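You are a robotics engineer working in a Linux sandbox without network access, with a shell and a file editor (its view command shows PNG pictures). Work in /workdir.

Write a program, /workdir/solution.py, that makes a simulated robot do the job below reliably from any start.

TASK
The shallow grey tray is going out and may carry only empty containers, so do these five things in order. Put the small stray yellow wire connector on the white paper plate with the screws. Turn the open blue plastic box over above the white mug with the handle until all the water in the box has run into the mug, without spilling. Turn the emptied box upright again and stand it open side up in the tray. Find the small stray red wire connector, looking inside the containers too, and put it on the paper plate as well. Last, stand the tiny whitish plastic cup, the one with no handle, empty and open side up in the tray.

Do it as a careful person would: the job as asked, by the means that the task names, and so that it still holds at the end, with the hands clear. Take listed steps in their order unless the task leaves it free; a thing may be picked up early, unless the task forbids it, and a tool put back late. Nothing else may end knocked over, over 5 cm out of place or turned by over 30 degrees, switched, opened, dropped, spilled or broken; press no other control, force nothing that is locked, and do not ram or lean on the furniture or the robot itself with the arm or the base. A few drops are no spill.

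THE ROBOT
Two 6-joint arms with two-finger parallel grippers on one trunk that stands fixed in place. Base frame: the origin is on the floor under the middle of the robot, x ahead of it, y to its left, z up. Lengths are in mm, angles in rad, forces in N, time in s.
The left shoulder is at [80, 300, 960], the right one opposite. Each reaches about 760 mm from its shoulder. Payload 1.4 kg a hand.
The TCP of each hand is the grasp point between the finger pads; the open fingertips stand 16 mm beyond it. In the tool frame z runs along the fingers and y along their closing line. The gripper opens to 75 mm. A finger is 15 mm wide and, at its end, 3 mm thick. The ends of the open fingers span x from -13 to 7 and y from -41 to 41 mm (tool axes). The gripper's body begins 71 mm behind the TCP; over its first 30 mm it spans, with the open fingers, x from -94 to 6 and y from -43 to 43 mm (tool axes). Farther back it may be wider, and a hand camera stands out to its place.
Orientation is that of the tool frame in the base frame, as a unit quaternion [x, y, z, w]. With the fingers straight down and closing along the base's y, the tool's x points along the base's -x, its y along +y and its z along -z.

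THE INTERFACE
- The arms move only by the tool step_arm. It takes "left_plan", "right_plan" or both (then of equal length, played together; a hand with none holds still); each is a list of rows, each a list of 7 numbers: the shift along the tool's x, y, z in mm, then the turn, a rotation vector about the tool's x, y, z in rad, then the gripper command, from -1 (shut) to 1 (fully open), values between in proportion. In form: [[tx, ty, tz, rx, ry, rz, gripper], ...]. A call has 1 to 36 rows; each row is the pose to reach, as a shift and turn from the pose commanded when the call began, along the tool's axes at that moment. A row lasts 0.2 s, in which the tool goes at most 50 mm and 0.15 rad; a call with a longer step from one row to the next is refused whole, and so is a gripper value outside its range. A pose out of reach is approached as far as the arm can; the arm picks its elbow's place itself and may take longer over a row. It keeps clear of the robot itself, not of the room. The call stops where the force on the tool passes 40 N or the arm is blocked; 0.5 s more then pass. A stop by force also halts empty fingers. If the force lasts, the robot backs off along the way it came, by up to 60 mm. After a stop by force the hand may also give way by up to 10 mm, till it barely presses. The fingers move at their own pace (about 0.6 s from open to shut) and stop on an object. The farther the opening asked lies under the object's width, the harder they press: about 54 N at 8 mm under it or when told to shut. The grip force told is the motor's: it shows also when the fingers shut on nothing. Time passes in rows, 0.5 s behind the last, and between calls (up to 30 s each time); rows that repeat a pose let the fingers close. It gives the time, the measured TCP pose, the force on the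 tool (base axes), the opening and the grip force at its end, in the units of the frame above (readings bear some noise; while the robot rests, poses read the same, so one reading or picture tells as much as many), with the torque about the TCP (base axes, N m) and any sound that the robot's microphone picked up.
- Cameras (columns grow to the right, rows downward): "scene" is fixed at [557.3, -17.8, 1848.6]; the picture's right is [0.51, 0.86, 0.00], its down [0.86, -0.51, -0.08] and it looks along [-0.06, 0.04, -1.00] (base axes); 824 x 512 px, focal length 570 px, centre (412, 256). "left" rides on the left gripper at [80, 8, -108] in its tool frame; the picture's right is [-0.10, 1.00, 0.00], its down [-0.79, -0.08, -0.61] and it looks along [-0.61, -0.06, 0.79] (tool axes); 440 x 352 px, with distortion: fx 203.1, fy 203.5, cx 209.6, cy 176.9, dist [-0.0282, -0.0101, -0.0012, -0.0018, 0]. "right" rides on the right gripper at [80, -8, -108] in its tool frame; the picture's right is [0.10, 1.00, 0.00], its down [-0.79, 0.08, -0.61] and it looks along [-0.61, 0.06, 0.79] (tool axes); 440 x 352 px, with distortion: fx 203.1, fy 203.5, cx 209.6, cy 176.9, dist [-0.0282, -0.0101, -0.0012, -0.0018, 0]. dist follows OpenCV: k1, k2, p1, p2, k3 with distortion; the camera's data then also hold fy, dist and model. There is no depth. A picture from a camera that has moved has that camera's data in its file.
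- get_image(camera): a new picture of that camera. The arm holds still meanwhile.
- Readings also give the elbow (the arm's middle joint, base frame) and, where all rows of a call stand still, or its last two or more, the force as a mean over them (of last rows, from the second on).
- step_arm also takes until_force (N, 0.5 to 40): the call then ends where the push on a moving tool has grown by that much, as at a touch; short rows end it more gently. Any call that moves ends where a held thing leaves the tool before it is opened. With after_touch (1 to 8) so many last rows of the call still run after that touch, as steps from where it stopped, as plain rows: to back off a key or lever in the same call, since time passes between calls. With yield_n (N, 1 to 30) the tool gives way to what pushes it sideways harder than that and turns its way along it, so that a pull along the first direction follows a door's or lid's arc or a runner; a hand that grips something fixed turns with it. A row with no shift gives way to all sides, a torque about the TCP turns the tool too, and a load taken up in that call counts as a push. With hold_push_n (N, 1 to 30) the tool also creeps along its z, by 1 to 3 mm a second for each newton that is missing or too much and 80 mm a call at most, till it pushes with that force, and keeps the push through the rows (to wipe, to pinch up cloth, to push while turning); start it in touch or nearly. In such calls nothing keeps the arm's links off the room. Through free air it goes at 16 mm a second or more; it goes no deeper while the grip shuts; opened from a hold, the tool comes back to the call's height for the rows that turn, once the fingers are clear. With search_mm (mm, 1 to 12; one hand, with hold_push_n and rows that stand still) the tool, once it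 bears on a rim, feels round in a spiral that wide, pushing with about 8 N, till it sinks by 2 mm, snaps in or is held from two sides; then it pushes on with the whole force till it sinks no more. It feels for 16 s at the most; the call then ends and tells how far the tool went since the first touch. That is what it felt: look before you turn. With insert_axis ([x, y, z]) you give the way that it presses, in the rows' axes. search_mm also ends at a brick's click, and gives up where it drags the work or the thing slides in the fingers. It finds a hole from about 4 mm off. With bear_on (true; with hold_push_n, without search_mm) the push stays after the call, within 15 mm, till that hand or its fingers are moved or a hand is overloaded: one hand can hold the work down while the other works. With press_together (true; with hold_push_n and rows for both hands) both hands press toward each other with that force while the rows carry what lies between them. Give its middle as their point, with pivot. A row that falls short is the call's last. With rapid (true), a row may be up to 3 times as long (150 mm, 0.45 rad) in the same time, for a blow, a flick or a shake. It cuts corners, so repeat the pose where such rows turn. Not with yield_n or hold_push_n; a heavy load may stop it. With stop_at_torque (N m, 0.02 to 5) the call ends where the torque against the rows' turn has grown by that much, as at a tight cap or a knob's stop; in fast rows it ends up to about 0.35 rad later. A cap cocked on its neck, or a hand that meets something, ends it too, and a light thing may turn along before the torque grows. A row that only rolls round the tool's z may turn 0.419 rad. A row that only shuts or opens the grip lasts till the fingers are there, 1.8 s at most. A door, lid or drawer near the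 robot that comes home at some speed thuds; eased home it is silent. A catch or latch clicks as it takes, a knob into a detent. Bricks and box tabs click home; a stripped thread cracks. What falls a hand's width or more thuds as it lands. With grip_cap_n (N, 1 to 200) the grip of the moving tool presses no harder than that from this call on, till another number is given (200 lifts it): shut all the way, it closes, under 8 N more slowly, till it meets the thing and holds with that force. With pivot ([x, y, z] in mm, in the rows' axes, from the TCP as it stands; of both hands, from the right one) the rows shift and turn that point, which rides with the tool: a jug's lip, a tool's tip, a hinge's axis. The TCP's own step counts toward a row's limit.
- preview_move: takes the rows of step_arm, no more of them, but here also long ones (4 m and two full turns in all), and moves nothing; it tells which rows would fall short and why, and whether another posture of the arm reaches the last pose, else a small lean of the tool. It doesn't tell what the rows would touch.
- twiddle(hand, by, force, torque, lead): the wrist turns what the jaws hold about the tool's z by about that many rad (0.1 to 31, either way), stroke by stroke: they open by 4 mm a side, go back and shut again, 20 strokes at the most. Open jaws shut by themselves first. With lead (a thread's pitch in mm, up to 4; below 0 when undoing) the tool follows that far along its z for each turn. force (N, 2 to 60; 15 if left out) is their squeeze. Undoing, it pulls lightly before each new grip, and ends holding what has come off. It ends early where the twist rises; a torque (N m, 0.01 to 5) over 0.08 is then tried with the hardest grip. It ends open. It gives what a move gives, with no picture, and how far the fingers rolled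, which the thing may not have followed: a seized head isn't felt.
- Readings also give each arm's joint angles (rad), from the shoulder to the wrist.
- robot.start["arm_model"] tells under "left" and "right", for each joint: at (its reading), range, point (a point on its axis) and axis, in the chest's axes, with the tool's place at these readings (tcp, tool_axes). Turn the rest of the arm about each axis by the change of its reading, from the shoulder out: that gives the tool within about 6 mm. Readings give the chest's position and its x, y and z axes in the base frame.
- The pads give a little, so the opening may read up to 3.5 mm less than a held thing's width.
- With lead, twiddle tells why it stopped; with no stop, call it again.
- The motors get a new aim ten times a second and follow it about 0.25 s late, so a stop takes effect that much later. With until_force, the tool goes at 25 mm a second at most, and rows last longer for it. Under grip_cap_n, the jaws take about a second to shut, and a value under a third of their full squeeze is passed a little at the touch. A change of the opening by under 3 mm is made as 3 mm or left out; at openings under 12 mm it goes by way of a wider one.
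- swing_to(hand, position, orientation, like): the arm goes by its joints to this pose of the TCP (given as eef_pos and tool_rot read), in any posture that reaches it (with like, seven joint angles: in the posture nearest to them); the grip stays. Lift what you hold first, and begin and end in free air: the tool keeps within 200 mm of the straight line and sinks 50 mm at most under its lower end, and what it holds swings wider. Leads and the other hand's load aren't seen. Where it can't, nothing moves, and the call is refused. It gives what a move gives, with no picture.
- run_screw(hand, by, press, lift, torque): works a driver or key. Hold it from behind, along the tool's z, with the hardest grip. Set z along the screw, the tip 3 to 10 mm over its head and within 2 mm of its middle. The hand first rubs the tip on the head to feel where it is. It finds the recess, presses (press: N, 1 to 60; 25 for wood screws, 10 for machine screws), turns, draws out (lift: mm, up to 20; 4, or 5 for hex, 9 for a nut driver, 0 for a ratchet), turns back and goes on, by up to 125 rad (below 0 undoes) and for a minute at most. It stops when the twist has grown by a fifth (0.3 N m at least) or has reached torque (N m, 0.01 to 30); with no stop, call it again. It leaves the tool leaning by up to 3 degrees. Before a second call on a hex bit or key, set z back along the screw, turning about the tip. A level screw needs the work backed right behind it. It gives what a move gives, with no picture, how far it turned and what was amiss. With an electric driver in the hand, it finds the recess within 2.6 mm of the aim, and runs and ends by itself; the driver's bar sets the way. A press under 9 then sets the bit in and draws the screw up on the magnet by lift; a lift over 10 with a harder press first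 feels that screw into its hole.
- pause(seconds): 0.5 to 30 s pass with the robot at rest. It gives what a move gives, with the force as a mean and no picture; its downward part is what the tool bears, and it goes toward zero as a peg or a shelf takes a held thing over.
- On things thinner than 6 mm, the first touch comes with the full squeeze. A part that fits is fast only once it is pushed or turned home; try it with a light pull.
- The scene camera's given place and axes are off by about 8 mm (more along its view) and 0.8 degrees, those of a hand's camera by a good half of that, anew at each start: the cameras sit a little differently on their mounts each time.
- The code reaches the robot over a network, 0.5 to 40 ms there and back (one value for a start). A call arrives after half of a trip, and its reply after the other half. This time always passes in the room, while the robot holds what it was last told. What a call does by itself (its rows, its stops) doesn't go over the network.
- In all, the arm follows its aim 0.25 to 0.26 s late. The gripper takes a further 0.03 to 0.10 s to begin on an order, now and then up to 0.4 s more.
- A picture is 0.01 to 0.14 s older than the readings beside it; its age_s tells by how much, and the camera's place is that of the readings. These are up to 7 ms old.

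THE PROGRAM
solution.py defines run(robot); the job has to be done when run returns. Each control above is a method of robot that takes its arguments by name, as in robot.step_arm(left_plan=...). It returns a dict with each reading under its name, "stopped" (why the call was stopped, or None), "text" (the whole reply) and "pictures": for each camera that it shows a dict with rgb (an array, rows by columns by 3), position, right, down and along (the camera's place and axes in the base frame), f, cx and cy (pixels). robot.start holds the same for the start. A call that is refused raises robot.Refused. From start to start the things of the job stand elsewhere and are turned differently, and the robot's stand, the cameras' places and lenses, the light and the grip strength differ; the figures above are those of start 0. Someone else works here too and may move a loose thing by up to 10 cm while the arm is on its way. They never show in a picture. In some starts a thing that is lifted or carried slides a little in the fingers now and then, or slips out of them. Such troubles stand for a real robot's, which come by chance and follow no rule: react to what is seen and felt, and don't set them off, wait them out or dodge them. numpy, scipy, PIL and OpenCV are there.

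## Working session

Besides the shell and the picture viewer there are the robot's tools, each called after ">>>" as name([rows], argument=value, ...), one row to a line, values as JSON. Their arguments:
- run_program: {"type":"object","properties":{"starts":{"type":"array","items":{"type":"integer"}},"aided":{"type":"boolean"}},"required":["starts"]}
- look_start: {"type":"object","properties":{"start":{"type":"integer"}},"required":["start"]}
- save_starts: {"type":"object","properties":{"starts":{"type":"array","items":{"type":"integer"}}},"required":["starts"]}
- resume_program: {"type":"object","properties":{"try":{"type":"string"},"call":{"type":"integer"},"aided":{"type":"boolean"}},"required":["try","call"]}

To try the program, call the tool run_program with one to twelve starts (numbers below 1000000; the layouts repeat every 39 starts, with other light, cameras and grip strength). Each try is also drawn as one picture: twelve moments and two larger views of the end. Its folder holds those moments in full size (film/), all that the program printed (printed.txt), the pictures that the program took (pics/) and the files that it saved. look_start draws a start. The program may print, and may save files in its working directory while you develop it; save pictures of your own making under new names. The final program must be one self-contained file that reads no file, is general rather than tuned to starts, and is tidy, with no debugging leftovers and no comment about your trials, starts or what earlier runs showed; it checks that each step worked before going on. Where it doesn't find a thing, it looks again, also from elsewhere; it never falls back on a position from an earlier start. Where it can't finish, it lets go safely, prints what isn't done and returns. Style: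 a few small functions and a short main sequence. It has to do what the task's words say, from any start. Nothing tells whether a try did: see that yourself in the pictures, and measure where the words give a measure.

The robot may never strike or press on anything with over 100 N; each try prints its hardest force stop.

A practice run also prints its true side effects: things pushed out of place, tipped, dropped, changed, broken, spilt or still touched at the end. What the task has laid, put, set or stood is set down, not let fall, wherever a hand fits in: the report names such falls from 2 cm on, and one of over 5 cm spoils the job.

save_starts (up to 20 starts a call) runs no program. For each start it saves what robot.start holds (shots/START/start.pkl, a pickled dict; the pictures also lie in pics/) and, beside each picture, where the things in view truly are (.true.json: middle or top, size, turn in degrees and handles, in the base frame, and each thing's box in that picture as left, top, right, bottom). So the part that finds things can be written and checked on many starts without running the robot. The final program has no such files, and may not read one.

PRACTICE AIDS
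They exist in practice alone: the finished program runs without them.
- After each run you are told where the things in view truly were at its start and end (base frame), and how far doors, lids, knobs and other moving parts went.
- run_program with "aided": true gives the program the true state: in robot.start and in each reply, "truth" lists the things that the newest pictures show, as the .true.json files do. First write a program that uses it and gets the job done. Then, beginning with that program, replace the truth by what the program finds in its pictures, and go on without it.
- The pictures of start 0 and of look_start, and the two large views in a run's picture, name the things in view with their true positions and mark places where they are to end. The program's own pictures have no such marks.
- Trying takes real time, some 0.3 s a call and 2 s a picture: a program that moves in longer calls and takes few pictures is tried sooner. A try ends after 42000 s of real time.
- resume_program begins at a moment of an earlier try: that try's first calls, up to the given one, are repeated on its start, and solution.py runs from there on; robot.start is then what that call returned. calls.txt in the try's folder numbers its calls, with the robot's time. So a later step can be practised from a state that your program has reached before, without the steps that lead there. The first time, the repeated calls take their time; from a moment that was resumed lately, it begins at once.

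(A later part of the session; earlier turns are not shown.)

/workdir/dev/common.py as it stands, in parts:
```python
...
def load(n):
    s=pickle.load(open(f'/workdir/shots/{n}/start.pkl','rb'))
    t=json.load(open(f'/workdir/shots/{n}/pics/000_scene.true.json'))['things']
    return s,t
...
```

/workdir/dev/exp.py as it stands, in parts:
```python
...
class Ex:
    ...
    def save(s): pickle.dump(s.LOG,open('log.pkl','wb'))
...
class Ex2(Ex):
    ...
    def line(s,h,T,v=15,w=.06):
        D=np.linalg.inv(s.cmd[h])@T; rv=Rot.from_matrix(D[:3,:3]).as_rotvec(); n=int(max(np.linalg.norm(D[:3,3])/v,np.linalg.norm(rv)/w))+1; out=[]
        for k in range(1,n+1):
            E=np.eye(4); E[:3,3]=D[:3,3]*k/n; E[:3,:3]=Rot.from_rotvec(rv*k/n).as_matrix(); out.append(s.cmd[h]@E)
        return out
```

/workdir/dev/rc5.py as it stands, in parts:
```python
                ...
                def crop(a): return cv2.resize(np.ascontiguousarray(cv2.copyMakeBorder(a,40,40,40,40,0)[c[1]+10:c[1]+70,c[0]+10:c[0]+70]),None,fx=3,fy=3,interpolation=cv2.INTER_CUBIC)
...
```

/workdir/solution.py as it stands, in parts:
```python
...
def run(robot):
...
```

View /workdir/runs/032_start7039/film.png

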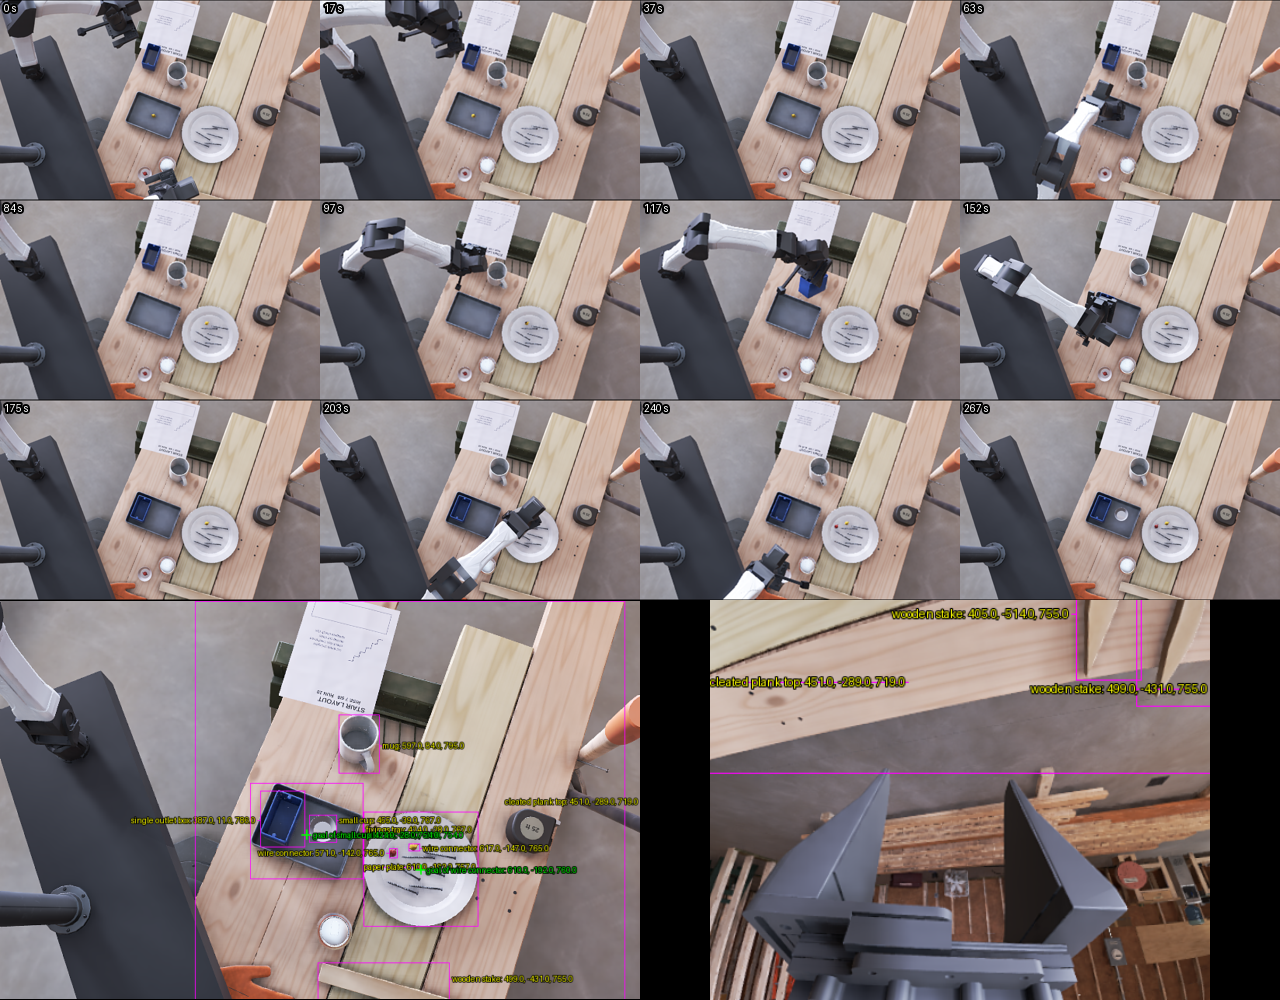

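```bash
cd /workdir; for s in 7039 7044 7045; do echo == $s; cat runs/032_start$s/printed.txt; ls runs/032_start$s/pics | tr '\n' ' '; echo; ls runs/032_start$s/film | tr '\n' ' '; echo; done; cut -c1-170 runs/032_start7039/calls.txt | sed -n 1,200p
```

```text
== 7039
Setback: the mug seems to have moved.
The job is done.
000_left.json 000_left.png 000_right.json 000_right.png 000_scene.json 000_scene.png 001_left.json 001_left.png 003_left.json 003_left.png 006_left.json 006_left.png 007_right.json 007_right.png 009_right.json 009_right.png 012_right.json 012_right.png 013_scene.json 013_scene.png 016_left.json 016_left.png 018_left.json 018_left.png 022_right.json 022_right.png 025_right.json 025_right.png 028_scene.json 028_scene.png 031_scene.json 031_scene.png 032_right.json 032_right.png 038_right.json 038_right.png 045_right.json 045_right.png 048_scene.json 048_scene.png 049_right.json 049_right.png 052_right.json 052_right.png 059_scene.json 059_scene.png 062_scene.json 062_scene.png 063_left.json 063_left.png 067_left.json 067_left.png 075_left.json 075_left.png 077_scene.json 077_scene.png 078_left.json 078_left.png 080_left.json 080_left.png 083_left.json 083_left.png 085_left.json 085_left.png 088_left.json 088_left.png 090_left.json 090_left.png 096_left.json 096_left.png 098_scene.json 098_scene.png 100_scene.json 100_scene.png 102_scene.json 102_scene.png 103_left.json 103_left.png 106_left.json 106_left.png 112_scene.json 112_scene.png 115_scene.json 115_scene.png 116_right.json 116_right.png 118_right.json 118_right.png 123_right.json 123_right.png 125_scene.json 125_scene.png 126_right.json 126_right.png 129_right.json 129_right.png 135_scene.json 135_scene.png 138_scene.json 138_scene.png 139_right.json 139_right.png 144_right.json 144_right.png 149_right.json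 149_right.png 152_scene.json 152_scene.png 153_right.json 153_right.png 156_right.json 156_right.png 162_scene.json 162_scene.png 
00_0s.png 01_17s.png 02_37s.png 03_63s.png 04_84s.png 05_97s.png 06_117s.png 07_152s.png 08_175s.png 09_203s.png 10_240s.png 11_267s.png 
== 7044
Setback: the cup is not where it was.
The job is done.
000_left.json 000_left.png 000_right.json 000_right.png 000_scene.json 000_scene.png 001_left.json 001_left.png 003_left.json 003_left.png 006_left.json 006_left.png 007_right.json 007_right.png 009_right.json 009_right.png 012_right.json 012_right.png 013_scene.json 013_scene.png 016_left.json 016_left.png 018_left.json 018_left.png 022_right.json 022_right.png 025_right.json 025_right.png 028_scene.json 028_scene.png 031_scene.json 031_scene.png 032_right.json 032_right.png 038_right.json 038_right.png 044_right.json 044_right.png 047_scene.json 047_scene.png 048_right.json 048_right.png 051_right.json 051_right.png 058_scene.json 058_scene.png 061_scene.json 061_scene.png 062_left.json 062_left.png 064_left.json 064_left.png 069_left.json 069_left.png 073_scene.json 073_scene.png 074_left.json 074_left.png 076_left.json 076_left.png 079_left.json 079_left.png 081_left.json 081_left.png 084_left.json 084_left.png 086_left.json 086_left.png 092_left.json 092_left.png 096_scene.json 096_scene.png 097_left.json 097_left.png 099_left.json 099_left.png 105_scene.json 105_scene.png 108_scene.json 108_scene.png 109_right.json 109_right.png 111_right.json 111_right.png 116_right.json 116_right.png 118_scene.json 118_scene.png 119_right.json 119_right.png 122_right.json 122_right.png 128_scene.json 128_scene.png 130_scene.json 130_scene.png 131_right.json 131_right.png 134_scene.json 134_scene.png 136_scene.json 136_scene.png 137_left.json 137_left.png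 139_left.json 139_left.png 143_left.json 143_left.png 146_scene.json 146_scene.png 147_left.json 147_left.png 150_left.json 150_left.png 156_scene.json 156_scene.png 
00_0s.png 01_17s.png 02_38s.png 03_60s.png 04_81s.png 05_93s.png 06_124s.png 07_154s.png 08_178s.png 09_210s.png 10_250s.png 11_265s.png 
== 7045
Setback: the cup seems to have moved.
The job is done.
000_left.json 000_left.png 000_right.json 000_right.png 000_scene.json 000_scene.png 001_left.json 001_left.png 003_left.json 003_left.png 006_left.json 006_left.png 007_right.json 007_right.png 009_right.json 009_right.png 012_right.json 012_right.png 013_scene.json 013_scene.png 016_left.json 016_left.png 018_left.json 018_left.png 022_right.json 022_right.png 025_right.json 025_right.png 028_scene.json 028_scene.png 031_scene.json 031_scene.png 034_scene.json 034_scene.png 037_scene.json 037_scene.png 038_right.json 038_right.png 040_right.json 040_right.png 045_right.json 045_right.png 048_scene.json 048_scene.png 049_right.json 049_right.png 052_right.json 052_right.png 059_scene.json 059_scene.png 062_scene.json 062_scene.png 063_left.json 063_left.png 065_left.json 065_left.png 070_left.json 070_left.png 073_scene.json 073_scene.png 074_left.json 074_left.png 076_left.json 076_left.png 079_left.json 079_left.png 081_left.json 081_left.png 084_left.json 084_left.png 086_left.json 086_left.png 092_left.json 092_left.png 094_scene.json 094_scene.png 095_left.json 095_left.png 098_left.json 098_left.png 104_scene.json 104_scene.png 107_scene.json 107_scene.png 108_right.json 108_right.png 111_right.json 111_right.png 116_right.json 116_right.png 118_scene.json 118_scene.png 119_right.json 119_right.png 122_right.json 122_right.png 128_scene.json 128_scene.png 130_scene.json 130_scene.png 131_right.json 131_right.png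 133_right.json 133_right.png 137_right.json 137_right.png 140_scene.json 140_scene.png 141_right.json 141_right.png 144_right.json 144_right.png 150_scene.json 150_scene.png 
00_0s.png 01_17s.png 02_38s.png 03_56s.png 04_81s.png 05_95s.png 06_116s.png 07_143s.png 08_174s.png 09_201s.png 10_243s.png 11_259s.png 
1 0.0 s get_image
2 2.6 s step_arm
3 2.6 s get_image
4 5.3 s step_arm
5 5.3 s get_image
6 5.6 s get_image
7 8.1 s step_arm
8 8.2 s get_image
9 10.9 s step_arm
10 10.9 s get_image
11 11.1 s get_image
12 17.3 s step_arm
13 17.3 s get_image
14 20.0 s step_arm
15 20.0 s get_image
16 25.2 s step_arm
17 29.5 s step_arm
18 29.5 s get_image
19 32.2 s step_arm
20 32.2 s get_image
21 37.4 s step_arm
22 37.5 s get_image
23 50.8 s step_arm
24 50.9 s get_image
25 51.0 s get_image
26 53.9 s step_arm
27 54.9 s step_arm
28 55.8 s step_arm
29 56.7 s step_arm
30 56.7 s get_image
31 59.1 s step_arm
32 60.0 s step_arm
33 61.0 s step_arm
34 62.9 s step_arm
35 65.2 s step_arm
36 65.2 s get_image
37 68.9 s step_arm
38 68.9 s get_image
39 69.1 s get_image
40 71.8 s step_arm
41 72.7 s step_arm
42 72.8 s get_image
43 75.0 s step_arm
44 76.1 s step_arm
45 78.4 s step_arm
46 83.8 s step_arm
47 83.8 s get_image
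48 90.1 s step_arm
49 90.1 s get_image
50 90.2 s get_image
51 92.2 s step_arm
52 93.2 s step_arm
53 94.1 s step_arm
54 94.1 s get_image
55 96.5 s step_arm
56 97.5 s step_arm
57 98.4 s step_arm
58 99.7 s step_arm
59 102.0 s step_arm
60 102.0 s get_image
61 107.4 s step_arm
62 107.4 s get_image
63 107.5 s get_image
64 112.1 s step_arm
65 112.1 s get_image
66 116.8 s step_arm
67 116.8 s get_image
68 121.4 s step_arm
69 121.5 s get_image
70 126.2 s step_arm
71 126.2 s get_image
72 130.9 s step_arm
73 130.9 s get_image
74 135.6 s step_arm
75 140.1 s step_arm
76 147.1 s step_arm
77 147.1 s get_image
78 151.9 s step_arm
79 151.9 s get_image
80 154.9 s step_arm
81 154.9 s get_image
82 159.1 s step_arm
83 159.1 s get_image
84 159.2 s get_image
85 162.2 s step_arm
86 163.1 s step_arm
87 163.1 s get_image
88 165.4 s step_arm
89 166.7 s step_arm
90 169.1 s step_arm
91 174.6 s step_arm
92 174.6 s get_image
93 185.2 s step_arm
94 185.2 s get_image
95 185.4 s get_image
96 188.4 s step_arm
97 188.4 s get_image
98 191.2 s step_arm
99 193.1 s step_arm
100 195.4 s step_arm
101 195.4 s get_image
102 203.1 s step_arm
103 203.1 s get_image
104 203.2 s get_image
105 205.6 s step_arm
106 206.6 s step_arm
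107 206.6 s get_image
108 208.4 s step_arm
109 209.9 s step_arm
110 212.2 s step_arm
111 217.6 s step_arm
112 217.6 s get_image
113 227.6 s step_arm
114 228.3 s step_arm
115 228.3 s get_image
116 228.4 s get_image
117 230.8 s step_arm
118 231.7 s step_arm
119 232.6 s step_arm
120 233.6 s step_arm
121 233.6 s get_image
122 235.7 s step_arm
123 238.1 s step_arm
124 240.4 s step_arm
125 240.4 s get_image
126 248.8 s step_arm
127 251.6 s step_arm
128 251.6 s get_image
129 251.7 s get_image
130 254.6 s step_arm
131 255.5 s step_arm
132 255.6 s get_image
133 257.7 s step_arm
134 259.0 s step_arm
135 261.3 s step_arm
136 266.9 s step_arm
137 266.9 s get_image
```

View /workdir/runs/032_start7044/film.png

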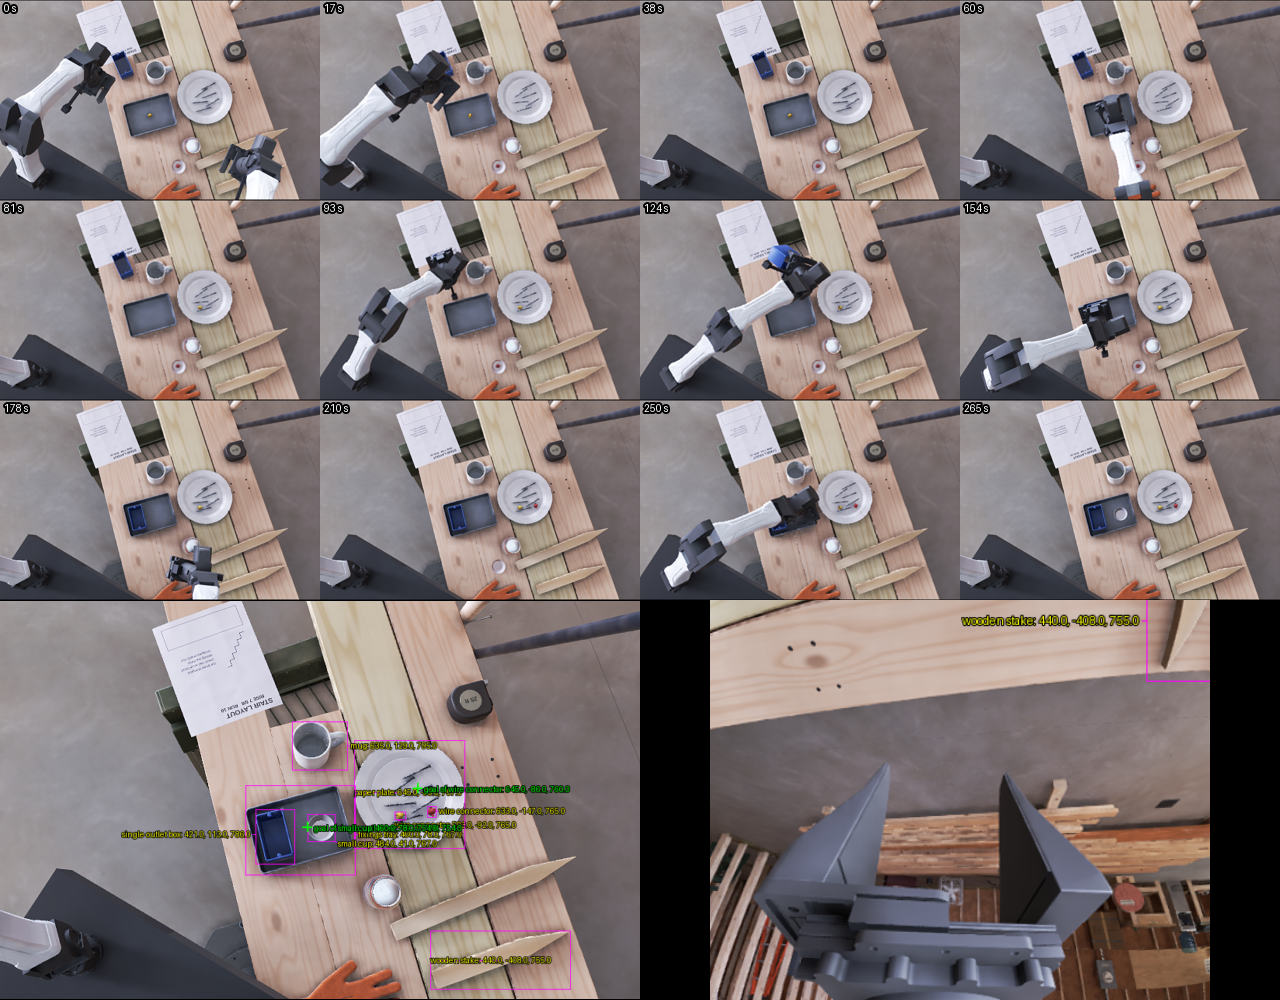

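View /workdir/runs/032_start7045/film.png

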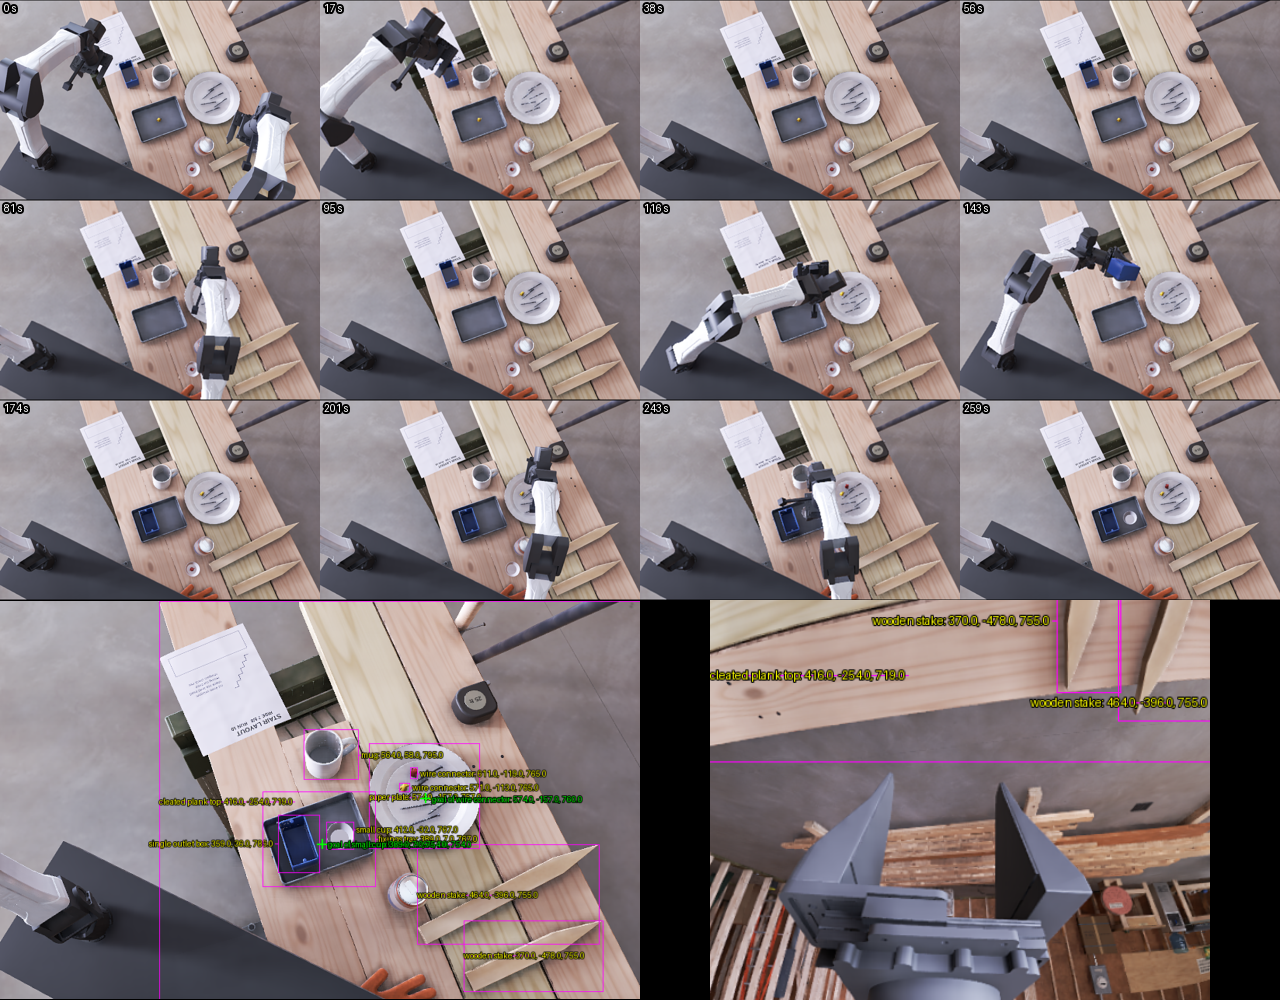

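```bash
cd /workdir; cat > dev/zoom_setbacks.py <<'EOF'
import json, numpy as np
from PIL import Image, ImageDraw
def proj(meta,p):
    d=np.array(p)-np.array(meta['position'])
    z=d@np.array(meta['along'])
    return meta['cx']+meta['f']*(d@np.array(meta['right']))/z, meta['cy']+meta['f']*(d@np.array(meta['down']))/z
def strip(run,names,p,half,scale):
    tiles=[]
    for n in names:
        im=Image.open(f'runs/{run}/pics/{n}_scene.png').convert('RGB')
        m=json.load(open(f'runs/{run}/pics/{n}_scene.json'))
        m=m.get('camera',m) if isinstance(m.get('camera',None),dict) else m
        u,v=proj(m,p)
        t=im.crop((int(u-half),int(v-half),int(u+half),int(v+half))).resize((2*half*scale,)*2,Image.BICUBIC)
        d=ImageDraw.Draw(t); d.text((3,3),f'{run[-4:]} {n}',fill=(255,255,0))
        c=half*scale; d.line((c-6,c,c+6,c),fill=(0,255,0)); d.line((c,c-6,c,c+6),fill=(0,255,0))
        tiles.append(t)
    return tiles
print(open('runs/032_start7039/pics/028_scene.json').read()[:600])
rows=[strip('032_start7039',['028','062','077','098','100','102','112'],(592,84,835),45,2)]
W=max(sum(t.width for t in r) for r in rows);H=sum(r[0].height for r in rows)
out=Image.new('RGB',(W,H));y=0
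for r in rows:
    x=0
    for t in r: out.paste(t,(x,y));x+=t.width
    y+=r[0].height
out.save('out/zoom_mug7039.png')
names=['075','078','080','083','085','088','090','096']
out=Image.new('RGB',(440*4,352*2))
for i,n in enumerate(names):
    im=Image.open(f'runs/032_start7039/pics/{n}_left.png').convert('RGB'); ImageDraw.Draw(im).text((3,3),n,fill=(255,255,0))
    out.paste(im,(440*(i%4),352*(i//4)))
out.save('out/zoom_pour7039.png')
EOF
python3 dev/zoom_setbacks.py; grep -n "seems to have moved\|is not where it was" solution.py
```

```text
{"position": [381.1, -192.9, 1842.2], "right": [0.913, -0.4078, 0.0], "down": [-0.398, -0.891, -0.2184], "along": [0.0891, 0.1994, -0.9759], "f": 667.3, "cx": 412.0, "cy": 256.0, "age_s": 0.026}
603:                raise Failed(f'the {name} seems to have moved')
647:            raise Failed(f'the {name} is not where it was')
```

View /workdir/out/zoom_mug7039.png

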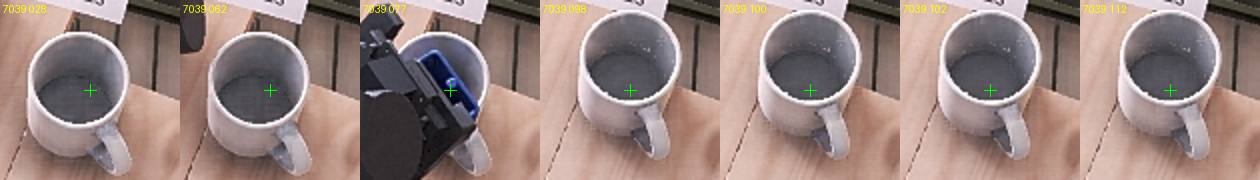

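View /workdir/out/zoom_pour7039.png

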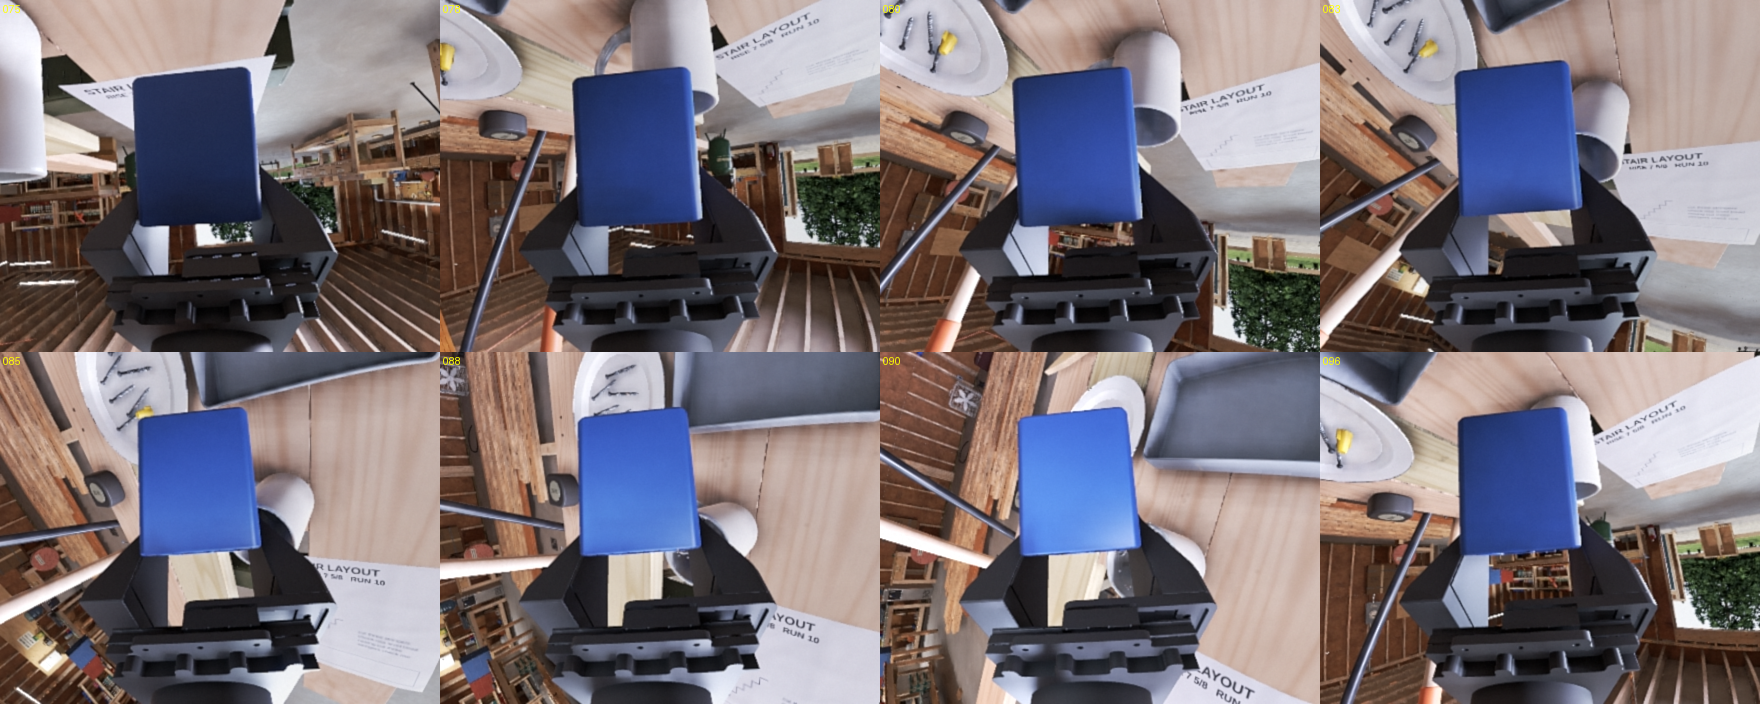

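```bash
cd /workdir; sed -n 560,700p solution.py
```

```text
    def __init__(self, robot):
        self.robot, self.things, self.pours, self.turns = robot, {}, 0, 0
        self.unseen, self.lying, self.restless, self.due = set(), set(), set(), dict.fromkeys(GOALS, 5)
        view = View(robot.get_image(camera='scene')['pictures']['scene'])
        plate = search(view, 'plate', tints(view.rgb, np.percentile(view.rgb, 95, (0, 1))), {})[1]
        self.white = np.median(sample(view.rgb, view.project(apply(plate, SHAPES['plate'].ring(19, 10)[0]))), 0)
        rise = refine(view, 'plate', plate, {}, [3, 3, 20, 0, 0, 0])[0][2, 3] - BENCH
        view.pose = shifted(view.pose, -rise * UP)                  # the plate's known size gives the camera's height
        for name in LOOKS:
            self.find(view, name)
        colours = tints(view.rgb, self.white)
        top = cv2.morphologyEx((colours['bench'] > 0.5).astype(np.uint8), cv2.MORPH_OPEN, np.ones((7, 7)))
        glove = cv2.morphologyEx((colours['fiery'] > 0.3).astype(np.uint8), cv2.MORPH_OPEN, np.ones((3, 3)))
        self.ground, self.top = view, np.maximum(top, 1 - view.uncovered(self.things, 8))
        view.free = (cv2.dilate(top, np.ones((15, 15))) > cv2.dilate(glove, np.ones((5, 5)))) * view.uncovered(self.things)

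    def from_above(self, arms):
        view = View(self.robot.get_image(camera='scene')['pictures']['scene'])
        view.pose = self.ground.pose
        for arm in arms:
            arm.mask(view)
        return view

    def survey(self, arms):
        """Finds anew, from above, all the things that the arms do not hold."""
        self.view, held = self.from_above(arms), [arm.load for arm in arms]
        self.unseen = {name for name in (*LOOKS, *CONNECTORS) if name not in held and not self.find(self.view, name)}

    def sameness(self, view, name):
        """How much (0 to 1) of a container's pattern at the last survey is still there; None if too little shows."""
        region = self.view.free - self.view.uncovered({name: self.things[name]})
        then, now = (grain(picture.rgb)[region > 0] for picture in (self.view, view))
        shown = view.free[region > 0][:, None] * then
        return np.sum(shown * now) / np.sum(shown * then) if np.sum(shown * then) > 0.25 * np.sum(then * then) else None

    def watch(self, arm):
        """Gives the containers that show from above, beside this arm, as the last survey saw them; fails if one has left."""
        view, still = self.from_above([arm]), set()
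        for name in set(LOOKS) & set(self.things) - self.unseen - self.restless:
            sameness = self.sameness(view, name)
            if sameness is not None and sameness < 0.45:
                self.restless.add(name)
                raise Failed(f'the {name} seems to have moved')
            if sameness is not None and sameness > 0.8:
                still.add(name)
        return still

    def find(self, view, name):
        """Searches the whole bench for a thing in one picture. Gives whether it is there."""
        colours, others = tints(view.rgb, self.white), without(self.things, name, *CONNECTORS)
        score, pose = (find_spot if name in CONNECTORS else search)(view, name, colours, self.things)
        pose = grounded(pose, others) if name in GOALS else pose
        if name in CONNECTORS:
            if score < 0.3:
                return False
            if name in self.things and norm(gap(pose, self.things[name])[:2]) < (12 if name in self.lying else 7):
                return True                                         # a hand may have seen its place better
            self.lying.discard(name)
        elif name == 'can':
            if score < 0.08:
                return False
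        else:
            pose, match = refine(view, name, pose, others, (7 if name == 'mug' else 3) * SLIDE)
            if score < 0.02 or not match or match < 0.25:
                return False
        self.things[name] = pose
        if name == 'mug':
            self.things['handle'] = find_handle(view, pose, colours)
        if name == 'plate':
            self.screws = find_screws(view, pose)
        return True

    def check(self, view, name, confirmed=False):
        """Corrects a thing's pose from a hand picture; fails if the thing is not as it was thought to be.

        Once another picture has confirmed its place, a poor match is no news.
        """
        old, lay = self.things[name], name in self.lying
        if name in CONNECTORS:
            pose, match, lies = fit_connector(view, ramp(tints(view.rgb, self.white)[name], 0.1, 0.5), old, lay, self.things)
        else:
            (pose, match), lies = refine(view, name, old, self.things, 6 * SLIDE, WIDE), False
        least = 0.45 if name in CONNECTORS else 0.22
        if match is None or (confirmed and match < least):
            return
        if match < least:
            raise Failed(f'the {name} is not where it was')
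        self.things[name] = pose
        self.lying = self.lying - {name} | ({name} if lies else set())
        if lies != lay or norm(gap(old, pose)[:2]) > (12 if name in GOALS else 20) or abs(np.sin(gap(old, pose)[5])) > 0.4:
            raise Failed(f'the {name} has moved')

    def box_blueness(self):
        """How blue the middle of the box's floor looks from above; water makes it grey."""
        middle = apply(self.things['box'], np.c_[np.mgrid[-20:21:4, -6:7:3].reshape(2, -1).T, np.full(55, 45)])
        return np.median(sample(tints(self.view.rgb, self.white)['blue'], self.view.project(middle)))


# ---------------------------------------------------------------- the hand's shape (tool frame)

OPEN = 75.0
FINGER = np.array([                 # z, x from, x to, thickness
    [15.4, -6.3, 5.6, 2.9], [5, -14.5, 6.3, 4.1], [-10, -25, 7.2, 5.6], [-25, -34, 8.1, 10], [-40, -41.6, 9.1, 15.4],
    [-58, -58, 10, 25], [-62, -90, 10, 26], [-72, -94, 10, 26], [-92, -94, 10, 15]])


def block(low, high):
    return np.array([[x, y, z] for x in (low[0], high[0]) for y in (low[1], high[1]) for z in (low[2], high[2])], float)


def finger_edges(width):
    """Points and tangents of the fingers' edges that the hand's own camera sees."""
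    z, far, near, thick = FINGER[:5].T
    lines = [np.c_[far, 0 * z, z], np.c_[near, 0 * z, z], np.c_[near, thick, z]]
    lines.append(np.array([line[0] for line in lines]))
    lines = [(line + [0, width / 2, 0]) * [1, side, 1] for line in lines for side in (-1, 1)]
    points = np.concatenate([np.linspace(a, b, 8)[1:-1] for line in lines for a, b in zip(line, line[1:])])
    return points, np.repeat(unit(np.concatenate([np.diff(line, axis=0) for line in lines])), 6, axis=0)


def cover_hand(view, tool, width):
    """Marks the pixels of a hand picture that show the hand itself."""
    for side in (-1, 1):
        for part in (FINGER[:4], FINGER[3:]):
            corners = [[x, side * (width / 2 + t), z] for z, *xs, thick in part for x in xs for t in (0, thick)]
            view.cover(apply(tool, np.array(corners)), margin=2)
    view.cover(apply(tool, block((-96, -width / 2 - 28, -92), (10, width / 2 + 28, -67))))
    view.cover(apply(tool, block((-96, -52, -150), (10, 52, -90))))


def hand_points(width):
    """Points all over the fingers, the gripper's body, the camera and the wrist."""
    z = np.array([15.4, 10, 4, -2, -8, -14, -21, -30, -40, -49, -58, -62, -72, -92])
    x0, x1, thick = (np.interp(-z, -FINGER[:, 0], FINGER[:, i]) for i in (1, 2, 3))
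    points = [[x, side * (width / 2 + t), z[i]] for i in range(len(z)) for side in (-1, 1)
              for x in np.linspace(x0[i], x1[i], 2 + i // 4) for t in (0, thick[i])]
    points += [[x, y, -70] for x in (-94, -60, -27, 8) for y in (-30, -10, 10, 30)]
    points += [[x, y, -110] for x in (-94, -44, 6) for y in (-50, 50)]
    points += [[-44 + 36 * np.cos(a), 36 * np.sin(a), z] for a in np.arange(6) * np.pi / 3 for z in (-145, -190)]
    points += [[x, 0, -132] for x in (20, 45)] + list(block((70, -20, -140), (106, 20, -104)))
```

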